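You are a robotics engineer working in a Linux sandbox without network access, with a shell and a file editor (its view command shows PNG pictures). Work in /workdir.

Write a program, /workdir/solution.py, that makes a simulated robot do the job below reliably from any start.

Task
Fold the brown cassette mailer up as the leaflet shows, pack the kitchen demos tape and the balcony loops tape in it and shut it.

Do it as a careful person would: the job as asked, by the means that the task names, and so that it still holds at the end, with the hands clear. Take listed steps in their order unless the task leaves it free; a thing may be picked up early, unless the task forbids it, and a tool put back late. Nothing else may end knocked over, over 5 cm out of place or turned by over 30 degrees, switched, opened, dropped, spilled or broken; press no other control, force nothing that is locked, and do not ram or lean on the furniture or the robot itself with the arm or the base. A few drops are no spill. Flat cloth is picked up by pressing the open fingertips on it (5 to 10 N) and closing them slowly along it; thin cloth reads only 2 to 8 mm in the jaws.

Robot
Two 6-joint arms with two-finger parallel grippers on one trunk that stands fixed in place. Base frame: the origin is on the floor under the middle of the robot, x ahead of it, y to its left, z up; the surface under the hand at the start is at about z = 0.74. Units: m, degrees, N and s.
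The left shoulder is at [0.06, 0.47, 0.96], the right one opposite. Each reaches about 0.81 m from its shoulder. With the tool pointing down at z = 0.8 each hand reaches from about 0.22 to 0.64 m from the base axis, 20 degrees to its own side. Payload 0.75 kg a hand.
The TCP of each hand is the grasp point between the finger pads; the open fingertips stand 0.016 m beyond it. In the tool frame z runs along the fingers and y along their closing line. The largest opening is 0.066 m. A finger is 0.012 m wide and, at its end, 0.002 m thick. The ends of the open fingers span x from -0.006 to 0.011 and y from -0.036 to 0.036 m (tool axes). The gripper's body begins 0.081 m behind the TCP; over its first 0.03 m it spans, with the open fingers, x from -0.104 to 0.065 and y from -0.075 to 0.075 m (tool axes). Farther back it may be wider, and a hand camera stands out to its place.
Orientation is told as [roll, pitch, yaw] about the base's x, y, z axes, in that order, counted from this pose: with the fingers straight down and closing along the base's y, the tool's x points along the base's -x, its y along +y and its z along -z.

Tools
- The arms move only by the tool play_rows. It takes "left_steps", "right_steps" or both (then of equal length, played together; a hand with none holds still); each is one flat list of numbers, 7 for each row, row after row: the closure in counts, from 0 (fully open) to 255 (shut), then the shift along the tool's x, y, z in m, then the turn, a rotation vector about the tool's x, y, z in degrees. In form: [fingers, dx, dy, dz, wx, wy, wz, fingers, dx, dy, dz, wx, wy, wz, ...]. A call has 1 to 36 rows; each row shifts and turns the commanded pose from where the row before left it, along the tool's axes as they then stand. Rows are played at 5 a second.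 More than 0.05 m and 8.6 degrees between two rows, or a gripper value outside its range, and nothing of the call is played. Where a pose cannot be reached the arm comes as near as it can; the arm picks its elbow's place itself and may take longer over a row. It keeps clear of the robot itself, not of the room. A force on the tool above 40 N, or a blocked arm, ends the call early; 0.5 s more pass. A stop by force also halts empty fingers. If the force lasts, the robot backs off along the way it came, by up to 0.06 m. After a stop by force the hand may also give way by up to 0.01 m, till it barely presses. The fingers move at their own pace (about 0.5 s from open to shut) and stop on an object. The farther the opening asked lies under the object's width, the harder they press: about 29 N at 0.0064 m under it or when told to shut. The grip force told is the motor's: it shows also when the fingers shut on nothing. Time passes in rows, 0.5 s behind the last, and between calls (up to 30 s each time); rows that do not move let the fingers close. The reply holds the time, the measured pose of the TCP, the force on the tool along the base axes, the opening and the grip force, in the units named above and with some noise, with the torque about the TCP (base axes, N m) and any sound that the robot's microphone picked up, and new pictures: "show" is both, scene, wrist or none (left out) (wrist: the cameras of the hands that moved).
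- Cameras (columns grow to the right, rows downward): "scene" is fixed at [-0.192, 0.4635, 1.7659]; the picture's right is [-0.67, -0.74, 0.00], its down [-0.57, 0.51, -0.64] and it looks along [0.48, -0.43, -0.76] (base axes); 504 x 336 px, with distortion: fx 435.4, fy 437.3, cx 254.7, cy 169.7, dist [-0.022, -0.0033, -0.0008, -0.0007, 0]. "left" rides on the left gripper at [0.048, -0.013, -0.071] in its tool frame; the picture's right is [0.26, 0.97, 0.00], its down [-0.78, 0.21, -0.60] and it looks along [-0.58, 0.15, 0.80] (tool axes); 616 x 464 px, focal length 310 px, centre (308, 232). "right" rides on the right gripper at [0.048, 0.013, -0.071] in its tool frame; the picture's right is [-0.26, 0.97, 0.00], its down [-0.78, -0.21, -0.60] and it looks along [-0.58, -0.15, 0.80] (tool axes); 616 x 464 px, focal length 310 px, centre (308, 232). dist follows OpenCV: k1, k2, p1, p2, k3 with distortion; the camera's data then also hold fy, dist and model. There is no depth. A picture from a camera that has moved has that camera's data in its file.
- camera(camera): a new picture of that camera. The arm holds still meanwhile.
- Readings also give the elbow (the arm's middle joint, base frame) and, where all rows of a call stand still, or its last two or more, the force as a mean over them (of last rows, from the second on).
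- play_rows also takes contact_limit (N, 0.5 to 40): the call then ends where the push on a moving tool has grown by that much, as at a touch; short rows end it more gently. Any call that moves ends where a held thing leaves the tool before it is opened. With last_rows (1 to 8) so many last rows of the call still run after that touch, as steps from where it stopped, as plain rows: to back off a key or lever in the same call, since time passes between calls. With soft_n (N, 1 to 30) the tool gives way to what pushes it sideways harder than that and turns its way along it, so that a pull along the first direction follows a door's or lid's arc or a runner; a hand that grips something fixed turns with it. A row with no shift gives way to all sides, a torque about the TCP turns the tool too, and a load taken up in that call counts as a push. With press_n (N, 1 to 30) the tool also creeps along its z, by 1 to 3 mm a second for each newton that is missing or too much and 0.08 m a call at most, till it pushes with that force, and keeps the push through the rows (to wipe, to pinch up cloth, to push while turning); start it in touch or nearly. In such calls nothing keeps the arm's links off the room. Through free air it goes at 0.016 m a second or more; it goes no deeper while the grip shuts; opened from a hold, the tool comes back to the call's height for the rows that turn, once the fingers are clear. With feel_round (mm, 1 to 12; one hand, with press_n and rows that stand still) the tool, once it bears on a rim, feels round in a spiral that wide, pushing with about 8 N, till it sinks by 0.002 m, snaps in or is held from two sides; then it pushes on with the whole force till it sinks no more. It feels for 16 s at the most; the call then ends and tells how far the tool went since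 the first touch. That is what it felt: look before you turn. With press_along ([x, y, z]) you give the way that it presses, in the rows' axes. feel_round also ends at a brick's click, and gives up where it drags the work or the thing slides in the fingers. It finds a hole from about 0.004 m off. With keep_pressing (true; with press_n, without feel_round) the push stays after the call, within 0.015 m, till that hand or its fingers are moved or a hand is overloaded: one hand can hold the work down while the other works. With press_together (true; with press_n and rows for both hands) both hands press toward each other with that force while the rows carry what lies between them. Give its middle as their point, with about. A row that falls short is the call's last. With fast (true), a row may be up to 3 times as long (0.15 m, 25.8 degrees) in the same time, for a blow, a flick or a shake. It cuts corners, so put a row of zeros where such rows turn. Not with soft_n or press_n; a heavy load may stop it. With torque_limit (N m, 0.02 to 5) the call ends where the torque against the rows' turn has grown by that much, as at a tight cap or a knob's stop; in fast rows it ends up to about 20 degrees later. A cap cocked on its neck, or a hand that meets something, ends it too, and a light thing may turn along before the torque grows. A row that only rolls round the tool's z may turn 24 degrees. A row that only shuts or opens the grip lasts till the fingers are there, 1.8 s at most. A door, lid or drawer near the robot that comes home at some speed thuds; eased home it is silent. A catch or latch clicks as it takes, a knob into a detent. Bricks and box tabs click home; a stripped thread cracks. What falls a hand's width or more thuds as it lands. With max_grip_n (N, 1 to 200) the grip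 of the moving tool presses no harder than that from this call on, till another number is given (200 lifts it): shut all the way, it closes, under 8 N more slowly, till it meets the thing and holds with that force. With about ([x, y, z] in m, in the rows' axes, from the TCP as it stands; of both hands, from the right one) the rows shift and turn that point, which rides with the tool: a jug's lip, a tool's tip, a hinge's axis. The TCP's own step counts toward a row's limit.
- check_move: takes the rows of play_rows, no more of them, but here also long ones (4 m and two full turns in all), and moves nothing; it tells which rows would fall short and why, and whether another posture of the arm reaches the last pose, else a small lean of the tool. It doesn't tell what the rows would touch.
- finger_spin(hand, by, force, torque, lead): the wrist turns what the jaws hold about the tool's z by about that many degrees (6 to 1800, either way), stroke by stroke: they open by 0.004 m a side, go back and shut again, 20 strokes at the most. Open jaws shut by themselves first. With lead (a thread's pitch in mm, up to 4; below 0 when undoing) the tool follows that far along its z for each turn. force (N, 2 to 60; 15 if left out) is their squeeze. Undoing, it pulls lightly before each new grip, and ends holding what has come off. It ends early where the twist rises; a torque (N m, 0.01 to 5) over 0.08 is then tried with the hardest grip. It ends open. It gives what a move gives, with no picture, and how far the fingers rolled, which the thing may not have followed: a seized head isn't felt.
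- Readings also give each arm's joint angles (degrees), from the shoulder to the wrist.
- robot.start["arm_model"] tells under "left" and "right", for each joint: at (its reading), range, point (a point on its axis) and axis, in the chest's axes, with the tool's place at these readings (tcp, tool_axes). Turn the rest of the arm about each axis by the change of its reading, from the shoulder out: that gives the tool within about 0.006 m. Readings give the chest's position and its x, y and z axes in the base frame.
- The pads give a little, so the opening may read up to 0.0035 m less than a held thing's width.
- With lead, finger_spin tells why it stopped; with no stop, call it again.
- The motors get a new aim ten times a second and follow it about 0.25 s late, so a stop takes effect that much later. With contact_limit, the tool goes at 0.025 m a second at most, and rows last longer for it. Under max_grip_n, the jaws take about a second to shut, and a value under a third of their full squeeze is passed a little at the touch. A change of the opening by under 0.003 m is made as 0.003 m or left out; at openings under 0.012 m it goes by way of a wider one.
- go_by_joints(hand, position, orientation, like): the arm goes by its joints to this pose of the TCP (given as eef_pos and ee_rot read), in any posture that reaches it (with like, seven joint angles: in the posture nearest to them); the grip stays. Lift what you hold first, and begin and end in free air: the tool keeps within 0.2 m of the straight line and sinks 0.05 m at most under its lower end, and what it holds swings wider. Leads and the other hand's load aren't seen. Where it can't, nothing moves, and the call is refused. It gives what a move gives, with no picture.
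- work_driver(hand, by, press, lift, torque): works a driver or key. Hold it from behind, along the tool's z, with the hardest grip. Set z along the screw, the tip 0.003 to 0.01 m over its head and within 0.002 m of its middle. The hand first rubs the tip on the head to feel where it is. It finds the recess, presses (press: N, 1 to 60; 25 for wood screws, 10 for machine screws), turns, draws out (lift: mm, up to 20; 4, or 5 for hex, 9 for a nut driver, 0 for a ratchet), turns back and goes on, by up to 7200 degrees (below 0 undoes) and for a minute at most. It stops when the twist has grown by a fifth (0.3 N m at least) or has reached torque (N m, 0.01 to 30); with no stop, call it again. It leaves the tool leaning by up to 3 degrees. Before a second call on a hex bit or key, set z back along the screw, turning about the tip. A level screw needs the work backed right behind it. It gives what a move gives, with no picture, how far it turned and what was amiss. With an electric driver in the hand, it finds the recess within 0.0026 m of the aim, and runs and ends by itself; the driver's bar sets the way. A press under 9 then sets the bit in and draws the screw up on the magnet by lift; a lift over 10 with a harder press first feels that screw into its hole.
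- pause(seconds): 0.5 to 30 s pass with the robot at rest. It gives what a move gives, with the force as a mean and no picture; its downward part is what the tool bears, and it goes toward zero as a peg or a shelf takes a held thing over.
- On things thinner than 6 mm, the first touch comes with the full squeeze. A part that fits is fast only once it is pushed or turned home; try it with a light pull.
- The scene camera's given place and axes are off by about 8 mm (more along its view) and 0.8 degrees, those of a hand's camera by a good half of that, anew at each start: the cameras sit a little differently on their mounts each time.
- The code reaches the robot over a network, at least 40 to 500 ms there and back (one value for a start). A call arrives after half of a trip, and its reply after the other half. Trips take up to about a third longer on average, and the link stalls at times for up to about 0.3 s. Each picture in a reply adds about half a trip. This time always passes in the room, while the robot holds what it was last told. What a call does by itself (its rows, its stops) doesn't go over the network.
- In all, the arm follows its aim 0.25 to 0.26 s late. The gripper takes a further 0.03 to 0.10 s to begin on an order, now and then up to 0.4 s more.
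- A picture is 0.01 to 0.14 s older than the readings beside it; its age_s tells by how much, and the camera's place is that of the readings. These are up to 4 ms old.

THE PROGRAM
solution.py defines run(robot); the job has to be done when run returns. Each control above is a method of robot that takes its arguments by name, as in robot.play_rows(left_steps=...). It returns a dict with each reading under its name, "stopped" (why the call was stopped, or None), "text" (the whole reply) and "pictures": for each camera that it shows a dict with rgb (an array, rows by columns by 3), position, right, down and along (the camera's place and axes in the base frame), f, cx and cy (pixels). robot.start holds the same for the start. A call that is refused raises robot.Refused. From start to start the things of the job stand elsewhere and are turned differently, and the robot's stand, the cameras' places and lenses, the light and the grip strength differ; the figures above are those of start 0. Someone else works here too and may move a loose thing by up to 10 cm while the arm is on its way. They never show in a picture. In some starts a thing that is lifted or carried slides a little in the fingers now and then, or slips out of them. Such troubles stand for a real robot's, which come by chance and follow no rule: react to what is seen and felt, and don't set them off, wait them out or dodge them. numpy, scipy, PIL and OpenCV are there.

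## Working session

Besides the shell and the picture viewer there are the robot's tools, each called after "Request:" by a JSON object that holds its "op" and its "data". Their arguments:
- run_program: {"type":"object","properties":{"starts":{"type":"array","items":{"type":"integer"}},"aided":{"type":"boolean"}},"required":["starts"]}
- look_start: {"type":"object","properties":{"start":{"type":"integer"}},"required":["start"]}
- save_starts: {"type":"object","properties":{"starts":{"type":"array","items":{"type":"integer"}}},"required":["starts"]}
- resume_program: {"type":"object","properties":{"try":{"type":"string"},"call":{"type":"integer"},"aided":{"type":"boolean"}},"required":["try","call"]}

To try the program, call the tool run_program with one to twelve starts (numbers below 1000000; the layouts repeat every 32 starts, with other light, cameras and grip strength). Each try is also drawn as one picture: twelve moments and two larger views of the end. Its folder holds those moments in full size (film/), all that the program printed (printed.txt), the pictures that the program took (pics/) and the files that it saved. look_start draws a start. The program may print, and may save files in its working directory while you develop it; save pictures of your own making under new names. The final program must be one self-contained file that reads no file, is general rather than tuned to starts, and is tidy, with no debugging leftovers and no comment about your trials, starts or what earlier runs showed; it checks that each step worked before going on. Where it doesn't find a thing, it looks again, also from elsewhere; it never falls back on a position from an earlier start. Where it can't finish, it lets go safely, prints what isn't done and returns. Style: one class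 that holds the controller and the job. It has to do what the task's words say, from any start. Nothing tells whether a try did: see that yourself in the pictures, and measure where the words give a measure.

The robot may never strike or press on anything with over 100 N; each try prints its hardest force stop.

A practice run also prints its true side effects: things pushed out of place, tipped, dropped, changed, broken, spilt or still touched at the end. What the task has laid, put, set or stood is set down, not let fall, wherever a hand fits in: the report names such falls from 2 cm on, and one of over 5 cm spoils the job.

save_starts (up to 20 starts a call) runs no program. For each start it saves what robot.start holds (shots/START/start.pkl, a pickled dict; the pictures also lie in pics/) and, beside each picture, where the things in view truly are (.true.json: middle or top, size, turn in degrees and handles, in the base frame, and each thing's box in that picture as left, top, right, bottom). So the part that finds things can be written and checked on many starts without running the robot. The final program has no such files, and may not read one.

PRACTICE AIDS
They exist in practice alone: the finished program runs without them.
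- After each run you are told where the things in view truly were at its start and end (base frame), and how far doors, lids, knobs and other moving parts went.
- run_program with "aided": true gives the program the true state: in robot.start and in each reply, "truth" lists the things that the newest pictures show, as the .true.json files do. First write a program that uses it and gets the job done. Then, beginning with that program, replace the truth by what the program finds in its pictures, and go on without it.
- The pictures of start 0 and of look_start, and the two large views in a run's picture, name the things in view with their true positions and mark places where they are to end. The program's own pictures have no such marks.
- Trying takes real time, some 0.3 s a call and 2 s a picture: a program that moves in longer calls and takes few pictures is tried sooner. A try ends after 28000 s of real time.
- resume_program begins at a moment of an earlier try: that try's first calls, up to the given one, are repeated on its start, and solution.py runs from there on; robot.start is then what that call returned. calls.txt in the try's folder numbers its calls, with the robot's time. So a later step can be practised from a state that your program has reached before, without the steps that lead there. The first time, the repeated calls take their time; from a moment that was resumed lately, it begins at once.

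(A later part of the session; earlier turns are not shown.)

```bash
cd /workdir; ls; wc -l src/*.py prog.py; cat src/c_job.py
```

```text
build.sh
dev
dv.sh
geo.py
lg.sh
m.png
mk.sh
mont.py
pics
prog.py
runs
shots
sm.sh
solution.py
src
start0
   471 src/a_geo.py
    22 src/a_plan.py
   319 src/b_ctl.py
   612 src/c_job.py
  1424 prog.py
  2848 total
    # ------------------------------------------------------------ the flat blank and the long walls

    def offset_from(self, station):
        """How far the mailer is from a place: the distance, with 2 mm counted for each degree."""
        error = twist(inv(place(*station)) @ self.box)
        return np.hypot(norm(error[:2]), 2 * error[5])

    def drag(self, x, y):
        """Slide the mailer to a place under the left fingertips, first of all away from the tapes."""
        h, start = "left", self.box
        T = aim(h, (30, 45, 3.5), -90, -8, 15) if self.angles["back"] < 20 else aim(h, (-25, 70, 3.5), -90, 5, 15)
        self.swing(h, up(T, 90), 0)
        self.approach(h, up(T, 5))
        self.move(h, T, step=2)
        self.press(h, 11)
        self.move(h, hold=1)
        course = [place(*point, yaw_of(start)) for point in ((start[0, 3], (start[1, 3] + y) / 2), (x, y))]
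        self.move(h, *[inv(start) @ box @ T for box in course], step=7, hold=1)
        self.box = course[-1]
        self.press(h, 0)
        self.move(h, up(T, 6), up(T, 90))

    def lift_ear(self, wall):
        """Pin the wall under one fingertip and curl its left ear up with the other, so that it can be gripped."""
        h, ear, length = "left", f"left {wall} ear", 46.8
        rest = max(self.angles[ear], 0)
        top, squeeze = (34, 6) if rest < 6 else (60, 7)
        inset = 64 - length * cos(rest)

        def pinned(tilt, z, opening=OPEN):
            return by_finger(shift(76 if wall == "back" else -76, 80 - inset, z) @ turn(x=tilt) @ DOWN, opening, -1)

        rise, run = length * sin(top), inset + length * cos(top)
        span = np.hypot(rise, run)
        tilt = np.degrees(np.arctan2(rise, run) - np.arcsin(.6 * length * sin(rest) / span))
        self.swing(h, pinned(-1.7, 70), OPEN)
        self.approach(h, pinned(-1.7, 6))
        self.move(h, pinned(-1.7, 2.5), step=2)
        self.press(h, 25, -1)
        self.move(h, hold=1)
        self.move(h, opening=span - 4, hold=2, max_grip_n=squeeze)
        self.move(h, *[pinned(a, 2.5, 64 + (span - 64) * (a / tilt) ** 2)
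                       for a in np.linspace(2, tilt, int(tilt / 4) + 1)], hold=1)
        self.press(h, 0)
        self.move(h, pinned(tilt, 5, span))
        self.move(h, pinned(tilt, 5) @ shift(y=2), opening=OPEN, hold=1, max_grip_n=200)
        self.angles[ear] = max(rest, .6 * (top - 14))
        self.move(h, back(self.goal(h), 30), up(back(self.goal(h), 30), 70))

    def carry(self, station, *hands):
        """Carry the mailer to a place, just clear of the table, with the hands that are on it."""
        way = inv(self.box) @ place(*station)
        self.track({h: [(move @ self.goal(h), self.arms[h].opening) for move in (shift(z=4), up(way, 4), way)]
                    for h in hands}, step=12, angle=3, hold=1)
        self.box = place(*station)

    def take_ear(self, wall, grip, height, flipped=False):
        """Take a wall's left ear as it stands, and bring it into this grip."""
        h = "left"
        T = pose(spot(f"left {wall} ear", self.angles, 76 if wall == "back" else -76, 106, 3.5), grip[:3, :3])
        self.swing(h, up(back(T, 35), height), 28, flipped)
        self.approach(h, back(T, 35))
        self.move(h, T, step=8, hold=1)
        self.move(h, *[between(T, grip, t) for t in (.01, .2, .5, 1)], opening=0, hold=1)
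        self.check_grip(h, "the ear", 1, 5)

    def leave_ear(self, height):
        T = back(self.goal("left"), 30)
        self.move("left", opening=24, hold=2)
        self.move("left", back(self.goal("left"), 15), up(T, 50), up(T, height))

    def fold_wall(self, wall, station, next_station):
        """Bend the back or front wall well past upright by its left ear, then carry the mailer on by it."""
        h, ear, now = "left", f"left {wall} ear", self.angles[wall]
        x, heading, ear_angles, most, rest = WALL_FOLDS[wall]

        def grip(angle, ear_angle=None):
            ear_angle = np.interp(angle, (0, 45, 90, 130, 150), ear_angles) if ear_angle is None else ear_angle
            return clamp(ear, {wall: angle, ear: ear_angle}, x, 106, heading, -1)

        if now < 20 and norm(self.box[:2, 3] - station[:2]) > 35:
            return self.drag(*station[:2])
        if now < 20 and self.angles[ear] < 20:
            return self.lift_ear(wall)
        if now < 20 and self.offset_from(station) > 22:
            self.take_ear(wall, clamp(ear, {ear: 50}, x, 106, -90 - max(yaw_of(self.box), 0) / 2, -1), 80)
            self.carry(station, h)
            self.angles[ear] = 30
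            return self.leave_ear(80)
        self.take_ear(wall, grip(now), 130 if wall == "back" else 80, flipped=wall == "back")
        self.move(h, *[grip(a) for a in (5, 20, 45, 60, 75, 90, 110, 120, 130, most) if a > now], angle=4)
        self.angles.update({wall: rest, ear: 0})
        self.check_grip(h, "the ear", 1, 5)
        self.call("pause", seconds=30)
        self.move(h, grip(130), grip(110), grip(rest + 11), grip(rest + 3, 0), angle=5)
        self.carry(next_station, h)
        self.leave_ear(170)

    # ------------------------------------------------------------ ears and sides

    def front_grip(self, h, angle=88):
        y, lean, face = (27, 29, -1) if h == "left" else (19, 36, 1)
        return clamp("front", {"front": angle}, -76, SIGN[h] * y, -SIGN[h] * lean, SIGN[h] * face)

    def hold_front(self, h, station):
        """Take the front wall, set it upright and hold the mailer down by it at the given place."""
        T = self.front_grip(h, self.angles["front"])
        self.swing(h, up(back(T, 60), 40), 30)
        self.approach(h, back(T, 45))
        self.move(h, T, step=12, hold=1)
        self.move(h, opening=0, hold=2)
        self.check_grip(h, "the front wall", 1, 5)
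        if self.offset_from(station) > 15:
            self.carry(station, h)
        self.move(h, self.front_grip(h), angle=3)
        self.angles["front"] = 88
        self.press(h, 8)
        self.move(h, hold=1)

    def release_front(self, h):
        T = self.front_grip(h)
        self.press(h, 0)
        self.move(h, T)
        self.move(h, opening=25, hold=2)
        self.move(h, back(T, 50), up(back(T, 70), 80))

    def sweep_ear(self, h, wall):
        """Push an ear round with the closed fingertips, far enough for it to stay square."""
        ear, wall_angle = f"{h} {wall} ear", self.angles[wall]
        first, last = np.array(EAR_POSTURES[ear])

        def behind(angle, gap=5):
            point = spot(ear, {wall: wall_angle, ear: angle}, 84.5 if wall == "back" else -84.5, 117 * SIGN[h], -gap)
            return aim(h, point, *first + (last - first) * np.clip(angle / 146, 0, 1))

        now = min(self.angles[ear], 60)
        self.swing(h, up(back(behind(now, 22), 70), 30), 0)
        self.move(h, back(behind(now, 22), 50), behind(now, 22), step=15, hold=1)
        self.move(h, *[behind(a) for a in (now, 15, 30, 50, 70, 90, 110, 125, 146) if a >= now], step=8, hold=1)
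        self.angles[ear] = 82
        self.call("pause", seconds=30)
        self.move(h, *[behind(a) for a in (125, 105, 85, 70)], step=8)
        self.move(h, back(behind(65), 40), up(back(behind(65), 80), 40))

    def ears_in(self, h):
        return min(self.angles[f"{h} {wall} ear"] for wall in ("front", "back")) > 68

    def fold_ears(self, h):
        self.stand_by(h)
        self.hold_front(OTHER[h], EAR_STATION)
        for wall in ("front", "back"):
            if self.angles[f"{h} {wall} ear"] <= 68:
                self.sweep_ear(h, wall)
        self.stand_by(h)
        self.release_front(OTHER[h])

    def stand_by(self, h):
        self.swing(h, inv(self.box) @ aim(h, (330, self.box[1, 3] + 260 if h == "left" else -250, 1000)))

    def under_side(self, h, total, opening=0, lean=0, gap=0):
        """The pose in which one finger bears on a side's last panel when its creases add up to total."""
        x, outs, fores, yaws = SIDE_POSTURES[h]
        progress = np.interp(total, (0, 75, 138, 207), (0, .3, .7, 1))
        out = np.interp(total, (0, 75, 138, 180, 207, 240, 270), (*outs, outs[-1], 10, 3, 0)) + lean
        slant = np.clip(112 - out - total, 0, 90)
        y = 203 - np.interp(total, (80, 138, 180, 240, 270), (26, 18, 14, 13, 1)) * cos(slant)
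        gap += 1 + 26 * sin(slant) + min(3, .3 * slant)
        point = spot(f"{h} inner", side_angles(h, total), x, SIGN[h] * y, -gap)
        T = aim(h, point, 180 + np.interp(progress, (0, 1), yaws), np.interp(progress, (0, 1), fores), out)
        return by_finger(T, opening, SIGN[h])

    def scoop_side(self, h, grip, tilt):
        """Tip the mailer up by the other hand's grip, get under the side, and set the mailer down again."""
        holder, s = OTHER[h], SIGN[h]
        now = np.clip(self.angles[f"{h} outer"], 0, 60)

        def tipped(k):
            return turn(x=s * tilt * k, about=(0, -83.3 * s, 0))

        self.press(holder, 0)
        self.move(holder, *[tipped(k) @ grip for k in (.25, .5, .75, 1)], step=10, angle=3)
        T = tipped(1) @ self.under_side(h, now, 0, tilt + now, 6)
        self.swing(h, shift(0, 40 * s, 78) @ T, 0)
        self.move(h, shift(0, 40 * s, 18) @ T, T, step=15, hold=1)
        self.press(holder, 9)
        shares = np.linspace(1, 0, 7)
        self.track({holder: [(tipped(k) @ grip, 0) for k in shares],
                    h: [(tipped(k) @ self.under_side(h, 75 + (now - 75) * k, 0, (tilt + now) * k), 0)
                        for k in shares]}, step=8, angle=4)
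        self.angles.update(side_angles(h, 75))

    def raise_right_side(self):
        """Lift the right side, bring the mailer within the right hand's reach, and crease the side to stay half up."""
        h = "right"
        self.stand_by(h)
        if self.side_low(h):
            self.hold_front("left", EAR_STATION)
            self.scoop_side(h, self.front_grip("left"), 25)
            self.press("left", 0)
            self.carry(RIGHT_STATION, "left", h)
            self.press("left", 10)
            self.move("left", hold=1)
            self.move(h, *[self.under_side(h, total) for total in (95, 115, 138, 160)], step=6, angle=4, hold=2)
            self.call("pause", seconds=20)
            self.move(h, *[self.under_side(h, total) for total in (138, 115, 95, 75)],
                      self.under_side(h, 75, gap=8), step=10, angle=4)
            self.angles.update({"right outer": 51, "right top": 30, "right inner": 2})
            self.move(h, up(back(self.goal(h), 40), 40))
            self.stand_by(h)
        else:
            self.hold_front("left", RIGHT_STATION)
        self.release_front("left")

    def square_back(self):
        """Press the left fingertips on the left back ear and draw the back wall upright by it."""
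        h, ear = "left", "left back ear"

        def on_ear(angle):
            point = spot(ear, {"back": angle, ear: min(self.angles[ear] - 4, 80)}, 99, 115, 1.5)
            return aim(h, point - (6, 0, 2), 90, 0, 50) @ shift(8.4, 0, 10)

        course = [on_ear(angle) for angle in np.linspace(self.angles["back"], 92, 7)]
        self.swing(h, up(back(course[0], 40), 50), 0)
        self.approach(h, up(course[0], 12))
        self.move(h, course[0], step=4)
        self.press(h, 10)
        self.move(h, course[0], *course, step=8, hold=3)
        self.angles["back"] = 90

    def reach_side(self, h):
        """Roll a side that stands half up on to level; one that has sprung back is taken between the fingers."""
        if h not in self.creased:
            T = self.under_side(h, 75, gap=12)
            self.swing(h, up(back(T, 40), 40), 0)
            self.move(h, back(T, 40), T, step=15)
            return self.roll_over(h, 75, 95, 115, 138, 160, 180)

        def over(y, z, out, opening):
            T = aim(h, (SIDE_POSTURES[h][0], SIGN[h] * y, z), 212, 0, out)
            return by_finger(T, opening, SIGN[h]), opening

        T, opening = over(108, 100, 18, 20)
        self.swing(h, shift(-30, 30 * SIGN[h], 30) @ T, opening)
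        self.approach(h, T, step=15)
        self.track({h: [over(96, 80, 22, 45), over(82, 66, 26, 64), over(66, 64, 24, 60), over(53, 59, 18, 50),
                        over(45, 52, 14, 43)]}, step=6, hold=1)

    def roll_over(self, h, *totals):
        openings = np.interp(totals, (95, 115, 138, 160, 180, 195, 207, 240), (0, 20, 50, 60, 62, 57, 50, 34))
        self.track({h: [(self.under_side(h, total, w), w) for total, w in zip(totals, openings)]},
                   step=5, angle=4, hold=1)

    def astride_side(self, h, opening, z):
        """The pose in which the outer finger lies along a side wall, and the other one is in the box."""
        T = self.under_side(h, 270, 10)
        T[1:3, 3] = SIGN[h] * (84.8 - opening / 2), z
        return T, opening

    def close_side(self, h):
        """Roll the inner wall down, squeeze it to the outer one and wipe it down until its tabs click home."""
        astride, self.clicks = partial(self.astride_side, h), 0
        low, high = astride(10, 4)[0], astride(10, 32)[0]
        self.roll_over(h, *(222, 230, 238) if h in self.creased else (195, 207, 218, 228, 238))
        self.creased.append(h)
        self.press(h, 10, SIGN[h])
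        self.track({h: [astride(31, 12), astride(27, 3.5)]}, step=3, angle=4, hold=2)
        self.press(h, 0)
        self.track({h: [astride(w, 4) for w in (24, 20, 16, 12, 8, 4)] + [(astride(6, 4)[0], 0)]}, step=8, hold=3)
        for squeeze in (18, 21, 15, 18, 12, 24):
            if self.clicks >= 2 or self.width(h) > 12:
                break
            self.move(h, low, opening=16, hold=2)
            self.move(h, high)
            self.move(h, opening=0, hold=11, max_grip_n=squeeze)
            self.press(h, 10 + squeeze)
            with suppress(Setback):
                self.move(h, low, step=3, hold=3)
            self.press(h, 0)
            self.move(h, up(self.goal(h), 4), hold=1)
        locked = 7 < self.width(h) < 12 and self.clicks
        self.move(h, opening=22 if locked else OPEN, hold=4, max_grip_n=200)
        self.move(h, astride(0, 100)[0], shift(-40, 50 * SIGN[h]) @ astride(0, 135)[0])
        if not locked:
            self.angles.update(states(f"{h} outer")[-2])
            raise Setback(f"the {h} inner wall did not click home")
        self.angles.update({**side_angles(h, 270), f"{h} front ear": 90, f"{h} back ear": 90})

    def seat_side(self, h):
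        """Press on the top of a side wall, so that its tabs are fully home."""
        aside = shift(-40, 50 * SIGN[h], 40)
        spots = [aim(h, (x, 77.5 * SIGN[h], 62), 78, 10) for x in (-15, 5, -30)]
        self.swing(h, aside @ spots[0], 0)
        for T in spots:
            self.approach(h, up(T, 8))
            self.move(h, T, step=3)
            self.press(h, 24)
            self.move(h, hold=3)
            self.press(h, 0)
            self.move(h, up(T, 15))
            if self.clicks >= 2:
                break
        self.seated.append(h)
        self.move(h, aside @ T)

    def side_low(self, h):
        return self.angles[f"{h} outer"] < 42 and h not in self.creased

    def side_up(self, h):
        return self.angles[f"{h} outer"] > 75 and self.angles[f"{h} top"] > 60

    def side_done(self, h):
        return self.side_up(h) and h in self.seated

    def fold_right_side(self):
        h = "right"
        if self.side_up(h):
            return self.seat_side(h)
        if self.side_low(h) or self.offset_from(RIGHT_STATION) > 20:
            return self.raise_right_side()
        self.stand_by(h)
        self.square_back()
        self.reach_side(h)
        self.close_side(h)
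        self.press("left", 0)
        self.move("left", up(self.goal("left"), 15), up(back(self.goal("left"), 50), 50))
        self.seat_side(h)

    def hold_side(self, station):
        """Take the finished right wall in the right hand, and the mailer by it to the given place."""
        h = "right"
        T = aim(h, (-5, -80, 38), 0, 35)
        self.swing(h, shift(-20, -100, 80) @ T, 35)
        self.approach(h, up(T, 35))
        self.move(h, T, step=12)
        self.move(h, opening=0, hold=2)
        self.check_grip(h, "the side wall", 7, 12)
        if self.offset_from(station) > 10:
            self.carry(station, h)
        return T

    def release_side(self):
        T = back(self.goal("right"), 45)
        self.press("right", 0)
        self.move("right", opening=30, hold=1)
        self.move("right", T, shift(0, -70, 20) @ T)

    def fold_left_side(self):
        h = "left"
        if self.side_up(h):
            return self.seat_side(h)
        self.stand_by(h)
        grip = self.hold_side(BOX_STATION)
        self.press("right", 8)
        self.move("right", hold=1)
        if self.side_low(h):
            for wall in ("front", "back") if self.attempt or self.angles["left front ear"] < 80 else ("back",):
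                self.sweep_ear(h, wall)
            self.scoop_side(h, grip, 15)
            self.roll_over(h, 75, 95, 115, 138, 160, 180)
        else:
            self.reach_side(h)
        self.release_side()
        self.close_side(h)
        self.seat_side(h)

    def bring_back(self):
        """Put the standing box back to where both hands reach it."""
        self.stand_by("left")
        self.hold_side(BOX_STATION)
        self.release_side()

    # ------------------------------------------------------------ tapes

    def find_tape(self, name):
        """Find a tape from high up, then measure its spine from straight above."""
        h, plane = "right", place(400, -220, 0) @ shift(z=79)

        def spine(T):
            self.swing(h, inv(self.box) @ T, OPEN)
            patch, error = colour_patch([self.view(h)], TAPES[name], plane, (220, 260), TAPE[:2])
            return plane @ patch, error

        for point in ((300, -180, 1000), (330, -280, 980), (280, -80, 1010), (260, -320, 1020)):
            top, error = spine(aim(h, point))
            for _ in range(3):
                if error[0] < -70:
                    break
                was, (top, error) = top, spine(top @ aim(h, (-35, -13, 85)))
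                if abs(error).max() < 9 and norm((top - was)[:3, 3]) < 12:
                    return top
        raise Setback(f"the {name} is not to be seen")

    def lay_tape(self, name, floor):
        """Stand a tape on its edge in the box, leaning forward, and let it down flat on the lower finger."""
        h, grip = "right", aim("right", (0, 0, -13), 0, 18)
        T = inv(self.box) @ self.find_tape(name) @ grip
        self.swing(h, up(T, 60), 40)
        self.approach(h, up(T, 25))
        self.move(h, T, step=10)
        self.move(h, opening=0, hold=2)
        self.check_grip(h, f"the {name}", 13, 20)

        def leaning(angle, height=0):
            return shift(36, 0, floor + height) @ turn(y=angle - 90) @ turn(z=90) @ shift(0, -8.5, 70) @ grip

        def under_rim(angle, pitch, depth, opening):
            point = (36 - 70 * cos(angle) + depth * cos(pitch) + opening / 2 * sin(pitch), 0,
                     floor + 70 * sin(angle) - depth * sin(pitch) + opening / 2 * cos(pitch))
            return pose(point, leaning(pitch)[:3, :3]), opening

        self.move(h, up(T, 85), step=15)
        self.check_grip(h, f"the {name}", 13, 20)
        self.swing(h, shift(-50, -240, 110) @ leaning(58), angle=5)
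        self.approach(h, shift(-40, -100, 90) @ leaning(55), shift(-20, 0, 75) @ leaning(53), leaning(52, 45),
                      leaning(50, 8), step=15)
        self.check_grip(h, f"the {name}", 13, 20)
        self.move(h, leaning(49, -1), step=3, hold=1)
        self.track({h: [under_rim(49, 49, 13, 17), under_rim(49, 50, 13, 26)]}, step=8, angle=4, hold=1)
        self.track({h: [under_rim(42, 59, 11, 30), under_rim(35, 68, 9, 35), under_rim(30, 76, 7, 40)]},
                   step=4, angle=4, hold=1)
        self.track({h: [under_rim(27, 77, 1, 40), under_rim(25, 77, -8, 40)]}, step=3, angle=4, hold=1)
        T = back(self.goal(h), 60)
        self.move(h, T, shift(-50, -20, 45) @ T, shift(-50, -120, 60) @ T)

    def centre_tape(self, name, offset, top):
        """Feel that a tape lies flat, and draw it to the middle of the back wall, clear of flap and wings."""
        h = "right"
        T = shift(-12, offset[1], top + 1) @ turn(y=-20) @ turn(z=90) @ aim(h, (0, 0, 0), 0, 20)
        self.swing(h, shift(-80, -130, 130) @ T, 0)
        self.approach(h, back(T, 80), back(T, 20))
        self.move(h, T, step=4)
        self.press(h, 5)
        self.move(h, hold=2)
        flat = abs(self.held_up(h) + 1) < 6
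        self.move(h, shift(np.clip(16 - offset[0], 0, 20), -offset[1]) @ T, step=2, hold=2)
        self.press(h, 0)
        T = back(self.goal(h), 85)
        self.move(h, up(self.goal(h), 5), T, shift(-40, -120, 45) @ T)
        if flat:
            self.packed.append(name)

    def pack_tape(self, name):
        floor = CARD + TAPE[1] * len(self.packed)
        if self.offset_from(BOX_STATION) > 25:
            return self.bring_back()
        self.stand_by("left")
        patch, error = colour_patch(self.views, TAPES[name], self.box @ shift(z=floor + TAPE[1]), (52, 76), TAPE[::2])
        if error[0] < -60:
            return self.lay_tape(name, floor)
        self.centre_tape(name, np.clip(patch[:2, 3], -20, 20) * (abs(error).max() < 14), floor + TAPE[1])

    # ------------------------------------------------------------ the lid

    def crease_flap(self):
        h = "left"
        if self.offset_from(BOX_STATION) > 25:
            return self.bring_back()

        def grip(angle):
            return clamp("flap", {**WALLS_UP, "lid": self.angles["lid"], "flap": angle}, 240, 36, -118, 1)

        now = self.angles["flap"]
        self.stand_by("right")
        self.swing(h, up(back(grip(now), 70), 20), 30)
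        self.approach(h, back(grip(now), 45))
        self.move(h, grip(now), step=12, hold=1)
        self.move(h, opening=0, hold=2)
        self.check_grip(h, "the tuck flap", 1, 5)
        self.press(h, 10)
        self.move(h, hold=1)
        self.move(h, *[grip(a) for a in (15, 30, 45, 60, 75, 90, 110, 132) if a > now], angle=4, hold=1)
        self.angles["flap"] = 76
        self.call("pause", seconds=30)
        self.move(h, grip(110), grip(90), grip(76), angle=4)
        self.press(h, 0)
        self.move(h, opening=20, hold=2)
        self.move(h, back(grip(76), 50), up(back(grip(76), 80), 40))

    def crease_wing(self, h):
        """Hold the front wall in the other hand and push a wing round until it stays square to the lid."""
        holder, wing, s = OTHER[h], f"{h} wing", SIGN[h]
        y, lean, face, duck = (-22, 8, -1, 22) if holder == "left" else (27, 38, 1, 0)
        T = clamp("front", WALLS_UP, -91, -s * y, s * lean, -s * face)
        way_in = [back(pose(T[:3, 3], (turn(y=-k * duck) @ T)[:3, :3]), distance)
                  for distance, k in ((60, 1), (32, 1), (10, 1), (0, .6), (0, 0))]
        way_in[0] = shift(-20, -40 * s, 20) @ way_in[0]
        stops, postures = list(WING_POSTURES[h]), np.array(list(WING_POSTURES[h].values()))

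        def behind(angle, gap=4):
            lid = self.angles["lid"] + np.interp(angle, (0, 20, 60, 140), (0, 6, 6, -3))
            point = spot(wing, {**WALLS_UP, "lid": lid, wing: angle}, 155.5, 110 * s, -gap)
            return aim(h, point, *[np.interp(angle, stops, course) for course in postures.T])

        self.stand_by(h)
        self.swing(holder, way_in[0], 30)
        self.approach(holder, way_in[1])
        self.move(holder, *way_in[2:], step=10, hold=1)
        self.move(holder, opening=0, hold=2)
        self.check_grip(holder, "the front wall", 1, 5)
        if self.offset_from(BOX_STATION) > 10:
            self.carry(BOX_STATION, holder)
        self.press(holder, 10)
        self.move(holder, hold=1)
        now = np.clip(self.angles[wing], 0, 70)
        self.swing(h, up(back(behind(now, 20), 60), 20), 0)
        self.move(h, back(behind(now, 20), 40), behind(now, 20), step=15, hold=1)
        self.move(h, *[behind(a) for a in (now, 15, 30, 50, 70, 90, 110, 125, 140, 155, stops[-1]) if a >= now],
                  step=8, hold=1)
        self.angles[wing] = 96
        self.call("pause", seconds=30)
        self.move(h, *[behind(a) for a in (140, 120, 100, 80, 62)], step=8)
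        self.move(h, back(behind(60), 40), up(back(behind(60), 80), 40))
        self.press(holder, 0)
        self.move(holder, opening=26, hold=2)
        self.move(holder, *way_in[-2::-1], step=15)

    def shut_lid(self):
        """Straddle the corner of lid and flap, bring it down with the flap squeezed in, and press the lid home."""
        h, now = "left", self.angles["lid"]

        def leaning(point, fore):
            return pose(point) @ turn(y=-fore) @ turn(x=-15) @ turn(z=-90) @ DOWN

        def astride(lid):
            flap = np.interp(lid - now, (0, 15), (self.angles["flap"], np.interp(lid, (15, 35, 54, 66, 70),
                                                                                 (86, 92, 116, 116, 110))))
            angles = {**WALLS_UP, "lid": lid, "flap": flap}
            a, b = spot("flap", angles, 244, 0), spot("lid", angles, 212 - np.interp(lid, (0, 8, 50), (8, 12, 28)), 0)
            return leaning((a + b) / 2, np.degrees(np.arctan2(b[2] - a[2], b[0] - a[0]))), norm(b - a)

        def on_lid(lid, opening, fore):
            return by_finger(leaning(spot("lid", {**WALLS_UP, "lid": lid}, 184, 0), fore), opening, 1), opening

        T, opening = astride(now)
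        self.stand_by("right")
        self.swing(h, shift(0, 10, 40) @ T, opening + 8)
        self.approach(h, up(T, 10))
        self.move(h, T, step=3)
        self.press(h, 4, fore=1)
        self.track({h: [astride(a) for a in (now + 4, 15, 22, 28, 35, 42, 48, 54, 58, 62, 66, 70) if a >= now + 4]},
                   step=4, angle=4, hold=1)
        self.track({h: [on_lid(71, 44, 28), on_lid(76, 56, 22)]}, step=4, angle=4, hold=1)
        self.press(h, 10, 1)
        self.track({h: [on_lid(a, 62, 15) for a in (80, 84, 87, 90)]}, step=4, angle=4, hold=2)
        self.press(h, 16, 1)
        self.move(h, hold=4)
        if self.held_up(h) > 7:
            raise Setback("the lid does not go down")
        self.angles.update(lid=90, flap=90)
        self.call("pause", seconds=10)
        self.press(h, 0)
        self.move(h, up(self.goal(h), 100))

    # ------------------------------------------------------------ the job

    def stages(self):
        """The job in order: what is to be done, its test, the step toward it, and the creases that this changes."""
        def at_least(panel, angle):
            return lambda: self.angles[panel] > angle

        for wall, stations in (("back", (BACK_STATION, FRONT_STATION)), ("front", (FRONT_STATION, EAR_STATION))):
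            yield (f"{wall} wall up", at_least(wall, 66), partial(self.fold_wall, wall, *stations),
                   (wall, f"left {wall} ear"))
        for h in SIGN:
            yield (f"{h} ears in", partial(self.ears_in, h), partial(self.fold_ears, h),
                   ("back", "front", f"{h} back ear", f"{h} front ear"))
        yield ("right side rolled", partial(self.side_done, "right"), self.fold_right_side,
               ("front", "back", "left front ear", "right outer"))
        yield "left side rolled", partial(self.side_done, "left"), self.fold_left_side, ("left outer",)
        for name in TAPES:
            yield f"{name} packed", lambda name=name: name in self.packed, partial(self.pack_tape, name), ()
        yield "tuck flap bent", at_least("flap", 65), self.crease_flap, ("flap",)
        for h in SIGN:
            yield f"{h} wing bent", at_least(f"{h} wing", 60), partial(self.crease_wing, h), ("lid", f"{h} wing")
        yield "lid shut", at_least("lid", 87), self.shut_lid, ("lid", "flap")

    def succeeds(self, action, *arguments):
        try:
            action(*arguments)
        except Setback as setback:
            print(f"Setback: {setback}")
            self.let_go()
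            return False
        return True

    def attain(self, done, step, changed):
        """Repeat a step, and look after each, until its test holds."""
        for self.attempt in range(TRIES):
            if done():
                return
            self.succeeds(step)
            if not any(self.succeeds(self.look, changed) for _ in range(3)):
                raise Setback("the mailer could not be measured")
        if not done():
            raise Setback("it did not work in several tries")

    def run(self):
        stages = list(self.stages())
        try:
            self.calibrate()
            self.look()
            while stages:
                self.attain(*stages[0][1:])
                stages.pop(0)
            print("Done: both tapes are packed and the mailer is shut.")
        except Setback as setback:
            print(f"Stopped: {setback}. Not done: {', '.join(stage[0] for stage in stages)}.")
            self.let_go()


def run(robot):
    MailerPacker(robot).run()
```

```bash
cd /workdir; cat src/b_ctl.py; cat dv.sh build.sh lg.sh sm.sh; cat dev/tr2.py dev/wp.py
```

```text
class MailerPacker:
    """The controller of both arms, and the job."""

    def __init__(self, robot):
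        self.robot = robot
        self.reply = robot.start
        self.box = np.eye(4)
        self.angles = dict.fromkeys(PANELS, 0.)
        self.creased = []
        self.seated = []
        self.packed = []
        self.views = []
        self.attempt = 0
        self.clicks = 0
        self.arms = {}
        for h in SIGN:
            picture = robot.start["pictures"][h]
            u, _, v = np.linalg.svd(np.c_[picture["right"], picture["down"], picture["along"]])
            self.arms[h] = SimpleNamespace(
                base=np.eye(4), zero=np.zeros(6), tool=np.eye(4),
                mount=inv(self.reading(h)) @ pose(1000 * np.array(picture["position"]), u @ v),
                goal=self.joints(h), command=self.reading(h), drifted=True, opening=OPEN,
                way=np.zeros(6), bias=np.zeros(6), wrench=np.zeros(6))

    # ------------------------------------------------------------ moving

    def call(self, tool, **arguments):
        try:
            self.reply = getattr(self.robot, tool)(**arguments)
        except self.robot.Refused as refusal:
            raise Setback(f"the robot refused a move: {refusal}") from refusal
        self.clicks += str(self.reply.get("heard")).count("click")

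    def reading(self, h):
        axes = Rotation.from_euler("xyz", self.reply[f"{h}_ee_rot"], degrees=True).as_matrix()
        return pose(1000 * np.array(self.reply[f"{h}_eef_pos"]), axes) @ DOWN

    def joints(self, h):
        return inverse(h, self.reading(h), np.radians(np.delete(self.reply[f"{h}_joint angles"], 2)))

    def width(self, h):
        return 1000 * self.reply[f"{h}_width"]

    def tcp(self, h, q):
        """Where the TCP truly is at these joint readings, in the robot's frame."""
        arm = self.arms[h]
        return arm.base @ forward(h, q + arm.zero) @ arm.tool

    def tip(self, h, q):
        return inv(self.box) @ self.tcp(h, q) @ TIP

    def goal(self, h):
        return self.tip(h, self.arms[h].goal)

    def solve(self, h, T, near=None, flipped=False):
        arm = self.arms[h]
        return inverse(h, inv(arm.base) @ self.box @ T @ inv(arm.tool @ TIP), near, flipped) - arm.zero

    def command(self, h, q):
        """Make q the arm's goal and return the TCP pose that has to be commanded for it."""
        arm = self.arms[h]
        arm.way = np.clip(arm.way + (q - arm.goal) / np.radians(.08), -1, 1)
        arm.goal = q
        arm.command = forward(h, q + lead(h, q, arm.way, arm.wrench) + arm.bias)
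        return arm.command

    def play(self, paths, **options):
        """Play equally long lists of (pose, opening), one for each moving hand."""
        solved = {}
        for h, path in paths.items():
            q, solved[h] = self.arms[h].goal, []
            for T, _ in path:
                q = self.solve(h, T, q)
                if not in_range(q):
                    raise Setback(f"the {h} arm would pass a joint's limit")
                solved[h].append(q)
        rows, source = {h: [] for h in paths}, []
        for i in range(len(path)):
            legs = {h: (self.arms[h].command, self.command(h, solved[h][i])) for h in paths}
            count = max(steps_between(A, B, 45, 8.3) for A, B in legs.values())
            source += [i] * count
            for h, (A, B) in legs.items():
                self.arms[h].opening = opening = paths[h][i][1]
                for k in range(count):
                    step = twist(inv(between(A, B, k / count)) @ between(A, B, (k + 1) / count))
                    rows[h].append([np.clip(255 * (1 - opening / OPEN), 0, 255), *step[:3] / 1000, *step[3:]])
        for first in range(0, len(source), 36):
            self.call("play_rows", **{f"{h}_steps": np.ravel(rows[h][first:first + 36]).tolist() for h in paths},
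                      **options)
            stop = self.reply["stopped"] or next((key for key in self.reply if "out of reach" in key), None)
            if stop:
                held = {h: [(self.goal(h), arm.opening)] * len(path) for h, arm in self.arms.items()}
                self.take_stock()
                if "left the tool" not in stop:
                    raise Setback(stop)
                row = min(first + int(re.search(r"in row (\d+)", stop).group(1)), len(source) - 1)
                return self.play({h: rest[source[row]:] for h, rest in {**held, **paths}.items()}, **options)

    def take_stock(self):
        """A stop has reset the commands of both arms to where they then were."""
        for h, arm in self.arms.items():
            arm.goal, arm.drifted = self.joints(h), True
            arm.command = forward(h, arm.goal + lead(h, arm.goal, np.zeros(6), np.zeros(6)) / 2)

    def track(self, keys, step=25, angle=6, hold=0, **options):
        """Move the hands together in straight legs through their lists of (pose, opening)."""
        paths = {h: [(self.goal(h), self.arms[h].opening)] for h in keys}
        for leg in zip(*keys.values()):
            count = max(steps_between(paths[h][-1][0], T, step, angle) for h, (T, _) in zip(keys, leg))
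            for h, (T, opening) in zip(keys, leg):
                start, was = paths[h][-1]
                paths[h] += [(between(start, T, k / count), was + (opening - was) * k / count)
                             for k in range(1, count + 1)]
        self.play({h: path[1:] + path[-1:] * hold for h, path in paths.items()}, **options)

    def move(self, h, *poses, opening=None, **options):
        """Move one hand through poses; with none, it stays where it is."""
        if opening is not None:
            self.arms[h].opening = opening
        self.track({h: [(T, self.arms[h].opening) for T in poses or [self.goal(h)]]}, **options)

    def swing(self, h, T, opening=None, flipped=False, angle=7):
        """Move a hand through free air by its joints."""
        arm = self.arms[h]
        arm.bias = np.zeros(6)
        arm.opening = arm.opening if opening is None else opening
        q = self.solve(h, T, flipped=flipped)
        if flipped or arm.goal[4] < 0 or arm.drifted:
            command = self.command(h, q)
            self.call("go_by_joints", hand=h, position=(command[:3, 3] / 1000).tolist(),
                      orientation=Rotation.from_matrix((command @ DOWN)[:3, :3]).as_euler("xyz", degrees=True).tolist(),
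                      like=np.insert(np.degrees(q), 2, 0).tolist())
            arm.drifted = False
            if self.reply["stopped"]:
                self.take_stock()
                raise Setback(self.reply["stopped"])
        count = int(np.degrees(abs(q - arm.goal)).max() / 12) + 1
        while True:
            poses = [self.tip(h, between_joints) for between_joints in np.linspace(arm.goal, q, count + 1)]
            if all(steps_between(A, B, 35, angle) == 1 for A, B in zip(poses, poses[1:])):
                return self.play({h: [(T, arm.opening) for T in poses[1:]]})
            count += 1

    def settle(self, h):
        """Correct the command until the hand stands within a millimetre of its goal."""
        arm = self.arms[h]
        for _ in range(4):
            q = self.joints(h)
            if norm((self.goal(h) - self.tip(h, q))[:3, 3]) < 1:
                return
            error = arm.goal - q
            arm.bias += np.where(np.sign(error) * arm.way > .9, .8, .4) * error
            arm.way = np.where(abs(error) > np.radians(.1), np.sign(error), arm.way)
            self.move(h, hold=1)

    def approach(self, h, *poses, **options):
        self.move(h, *poses, hold=1, **options)
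        self.settle(h)

    def press(self, h, down, finger=0, fore=0):
        """From the next move on, push with these forces (N), through one fingertip or both."""
        arm = self.arms[h]
        force = self.box[:3, :3] @ [-fore, 0, -down]
        lever = self.tcp(h, arm.goal)[:3, :3] @ (TIP[:3, 3] + [0, 34 * finger, 0])
        arm.wrench = np.r_[force, np.cross(lever, force)]

    def held_up(self, h):
        """How far above its goal the hand has come to rest."""
        return (self.tip(h, self.joints(h)) - self.goal(h))[2, 3]

    def check_grip(self, h, what, least, most):
        if not least <= self.width(h) <= most:
            raise Setback(f"the {h} hand does not hold {what}: it is {self.width(h):.1f} mm open")

    def let_go(self):
        """Open both hands where they are and draw them out along their fingers."""
        for h in SIGN:
            self.press(h, 0)
            start, opening = self.goal(h), min(max(self.width(h) + 14, 22), OPEN)
            if start[2, 3] < 220:
                for T in (start, back(start, 45), shift(0, 20 * SIGN[h], 40) @ back(start, 70)):
                    with suppress(Setback):
                        self.move(h, T, opening=opening, step=15, hold=2, max_grip_n=200)

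    # ------------------------------------------------------------ seeing

    def view(self, h, picture=None):
        if picture is None:
            self.move(h, hold=1, show="wrist")
            picture = self.reply["pictures"][h]
        view = SimpleNamespace(hand=h, joints=self.joints(h), opening=self.width(h), focal=picture["f"],
                               centre=np.array([picture["cx"], picture["cy"]]))
        view.camera = self.tcp(h, view.joints) @ self.arms[h].mount
        read_colours(view, picture["rgb"])
        return view

    def go_to_lookout(self, h):
        """Bring a hand to its own side of the mailer, high up, with its camera on it."""
        x, y = self.box[:2, 3]
        point = (np.clip(x - 10, 290, 400), y + 135) if h == "left" else (np.clip(x - 10, 290, 330), min(y - 135, 0))
        self.swing(h, inv(self.box) @ aim(h, (*point, TABLE + 255), -90, 0, 20 if h == "left" else 8), OPEN)

    def search_box(self, views, angles):
        """The mailer's rough place anywhere on the table."""
        bodies = solids(np.eye(4), angles)

        def score(x):
            return overlap(views, "card", [body @ place(*x).T for body in bodies])

        grid = [(x, y, yaw) for x in range(230, 500, 35) for y in range(-110, 340, 35) for yaw in range(-48, 49, 16)]
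        found = [climb(score, x, (16, 16, 8)) for x in sorted(grid, key=score)[-4:]]
        return place(*max(found, key=lambda item: item[1])[0])

    def fit_box(self, views, box, changed):
        """Fit the mailer's place and angles, from a place near by and for any angle of the changed creases."""
        angles = dict(self.angles)
        for _ in range(2):
            bodies = solids(np.eye(4), angles)
            x, _ = climb(lambda x: overlap(views, "card", [body @ place(*x).T for body in bodies]),
                         (*box[:2, 3], yaw_of(box)), (8, 8, 4), 3)
            box = place(*x)
            for name in changed:
                angles.update(max(states(name), key=lambda state: overlap(views, "card", solids(box, angles | state))
                                  - .3 * sum(abs(angle - self.angles[part]) for part, angle in state.items())))
        slack = {name: 3 for name in PANELS if angles[name]} | dict.fromkeys(changed, 12)
        if angles["lid"] == 90:
            del slack["lid"]  # A shut lid has no edge of its own in the silhouette.
        return fit_outline(views, box, angles, (20, 20, 10), (1.2, 1.2, 1.2, .25, .25, .25), slack, (9, 5, 3))

    def locate(self, views, changed):
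        self.views = views
        fits = [self.fit_box(views, self.box, changed)]
        if fits[0].quality < .7:
            rough = self.search_box(views, self.angles)
            fits += [self.fit_box(views, rough, creases) for creases in (changed, (*WALLS_UP, *changed))]
        return max(fits, key=lambda fit: fit.quality)

    def look(self, changed=()):
        """Measure the mailer's place and angles with both hand cameras."""
        for h in sorted(SIGN, key=lambda h: self.goal(h)[2, 3]):
            self.go_to_lookout(h)
        fit = self.locate([self.view(h) for h in SIGN], changed)
        if fit.quality < .6 or norm((fit.box - self.box)[:3, 3]) > 40:
            self.box = fit.box
            for h in SIGN:
                self.go_to_lookout(h)
                self.move(h, shift(-15, 25 * SIGN[h], 15) @ self.goal(h), hold=1)
            fit = self.locate([self.view(h) for h in SIGN], changed)
        if fit.quality < .4:
            raise Setback("the mailer is not to be seen")
        self.box, self.angles = fit.box, fit.angles

    def survey(self, h):
        """Pictures of the flat blank from many postures of one arm."""
        self.swing(OTHER[h], inv(self.box) @ aim(OTHER[h], (300, -400 * SIGN[h], 1010)))
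        views, heights = [], (130, 170, 120, 190, 150)
        for i, (yaw, fore, out) in enumerate(SURVEY):
            T = aim(h, (0, 0, 0), yaw, fore, out)
            gaze, height = T[:3, :3] @ [-.33, .15 * SIGN[h], 1], heights[i % len(heights)]
            target = (self.box @ [25, 35 * SIGN[h], 0, 1])[:3]
            camera = target + gaze / gaze[2] * (height + 85)
            T[:3, 3] = camera - T[:3, :3] @ (self.arms[h].mount - TIP)[:3, 3]
            T[0, 3] = np.clip(T[0, 3], 280, 460)
            try:
                q = self.solve(h, inv(self.box) @ T)
            except Setback:
                continue
            if in_range(q, 8) and q[4] > .35 and q[2] > .55 and len(views) < 10:
                self.swing(h, inv(self.box) @ T, (OPEN, 50, OPEN, 35, OPEN, 20)[len(views) % 6])
                views.append(self.view(h))
        return views

    def calibrate(self):
        """Find each arm's joint errors and its camera's mount, with the flat blank as the target."""
        self.box = self.search_box([self.view(h, self.robot.start["pictures"][h]) for h in SIGN], self.angles)
        for _ in range(3):
            for h in SIGN:
                self.go_to_lookout(h)
            self.box = self.search_box([self.view(h) for h in SIGN], self.angles)
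            views = self.survey("left") + self.survey("right")
            if self.adjust(views):
                return
        raise Setback("the cameras could not be calibrated on the blank")

    def adjust(self, views):
        """Fit both arms and the blank's place to the views; tell whether they agree."""
        for h, arm in self.arms.items():
            arm.mount = fit_mount([view for view in views if view.hand == h], arm.mount)
        bodies, good = solids(np.eye(4), self.angles), []
        for view in views:
            view.camera = self.tcp(view.hand, view.joints) @ self.arms[view.hand].mount
            x, _ = climb(lambda x: overlap([view], "card", [body @ place(*x).T for body in bodies]),
                         (*self.box[:2, 3], yaw_of(self.box)), (16, 16, 6))
            fit = fit_outline([view], place(*x), self.angles, [1e-3] * 3, (30, 30, 30, 6, 6, 6), {}, (16, 8, 4, 3))
            if fit.quality > .6 and fit.hits > 80:
                view.seen = inv(fit.box) @ fit.cameras[0]
                spread = 2.25 * inv(fit.information[3:, 3:]) + np.diag([.3] * 3 + [.06] * 3) ** 2
                view.weight = np.linalg.cholesky(inv(spread)).T
                good.append(view)
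        slack, rough = np.r_[np.tile([3] * 6 + [3] * 3 + [.17] * 3 + [2, 2, 1], 2), 50, 50, 20], self.box

        def apply(x):
            x = x * slack
            for arm, part in zip(self.arms.values(), (x[:15], x[15:30])):
                arm.zero, arm.tool, arm.base = np.radians(part[:6]), from_twist(part[6:12]), shift(*part[12:])
            self.box = rough @ shift(*x[30:32]) @ turn(z=x[32])

        def residuals(x):
            apply(x)
            return np.concatenate([view.weight @ twist(inv(self.box @ view.seen) @ self.tcp(view.hand, view.joints)
                                                       @ self.arms[view.hand].mount) for view in good] + [x])

        if min(sum(view.hand == h for view in good) for h in SIGN) < 5:
            return False
        result = least_squares(residuals, np.zeros(33), loss="soft_l1", f_scale=2)
        agree = np.sqrt(np.mean(result.fun[:-33] ** 2)) < 2.5
        apply(result.x * agree)
        return agree

#!/bin/bash
# dv.sh RESUME LOOKS UNTIL
./build.sh; (cat prog.py dev/hook.py; echo "RESUME=${1:-None};LOOKS=${2:-999};UNTIL='${3}'"; [ -n "$4" ] && cat $4) > solution.py; python3 -c "import solution"
#!/bin/bash
cat src/a_geo.py src/a_plan.py src/b_ctl.py src/c_job.py > prog.py
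#!/bin/bash
# lg.sh run [from line] [lines]
for d in runs/$1*; do echo "== $d"; tail -n +${2:-1} $(find $d -name log.txt) | cut -c1-190 | head -${3:-99}; done
#!/bin/bash
for d in runs/$1*; do echo "== $d"; grep -hE "Setback|Stopped|squared|close_side|STOP| g[0-9]+ tip" $d/log.txt | grep -v "left the tool" | cut -c1-130 | tr "\n" ";"; echo; done
_mv=Dev.move
def move(s,h,*a,**k):
    on=k.get('step')==3 and k.get('hold')==3
    if on: s.truth={};k['show']='wrist'
    _mv(s,h,*a,**k)
    if on:
        B,A=s.true_state();print(s.n,'w%.1f g%.0f'%(s.width(h),s.reply[h+'_grasp_force']),'tip',s.tip(h,s.joints(h))[:3,3],'F',np.round(s.reply[h+'_wrist_force']),' '.join(f'{short(k)}={A[k]:.1f}' for k in (h+' outer',h+' top',h+' inner','back','front') if k in A))
Dev.move=move

FIRST=4
def st(s,tag,h='right'):
    B,A=s.true_state();m=s.truth.get('brown cassette mailer')
    print(s.n,tag,'w%.1f g%.0f'%(s.width(h),s.reply[h+'_grasp_force']),'tip',s.tip(h,s.joints(h))[:3,3],'F',np.round(s.reply[h+'_wrist_force']),'' if B is None else (twist(inv(s.box)@B)[[0,1,5]],m['centre'][2]),' '.join(f'{short(k)}={A[k]:.1f}' for k in (h+' outer',h+' top',h+' inner','back','front') if k in A))
def close_side(s,h):
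    astride,s.clicks=partial(s.astride_side,h),0
    def mv(tag,*a,**k): s.truth={};s.move(h,*a,show='both',**k);st(s,tag,h)
    s.roll_over(h,195,207,218,228,238);s.press(h,10,SIGN[h])
    s.track({h:[astride(31,12),astride(27,3.5)]},step=3,angle=4,hold=2);s.press(h,0)
    s.track({h:[astride(w,4) for w in(24,20,16,12,8,4)]+[(astride(6,4)[0],0)]},step=8,hold=3);mv('squeezed',hold=1)
    EXP(s,h,astride,mv);raise Stop
Dev.close_side=close_side
def wipe(s,h,astride,mv,squeeze,press,z=22,lean=0,dx=0,dy=0):
    R=shift(dx,dy)@turn(x=-SIGN[h]*lean,about=(0,80*SIGN[h],10));P=lambda z:R@astride(10,z)[0]
    s.move(h,P(4),opening=16,hold=2);s.move(h,P(z));mv(f'grip {squeeze}',opening=0,hold=8,max_grip_n=squeeze);s.press(h,press)
    with suppress(Setback):
        mv('half',P(z-4),step=3,hold=1);mv('end',P(4),step=3,hold=3)
    s.press(h,0);s.move(h,up(s.goal(h),4),hold=1)
    if s.clicks>=2: raise Stop
```

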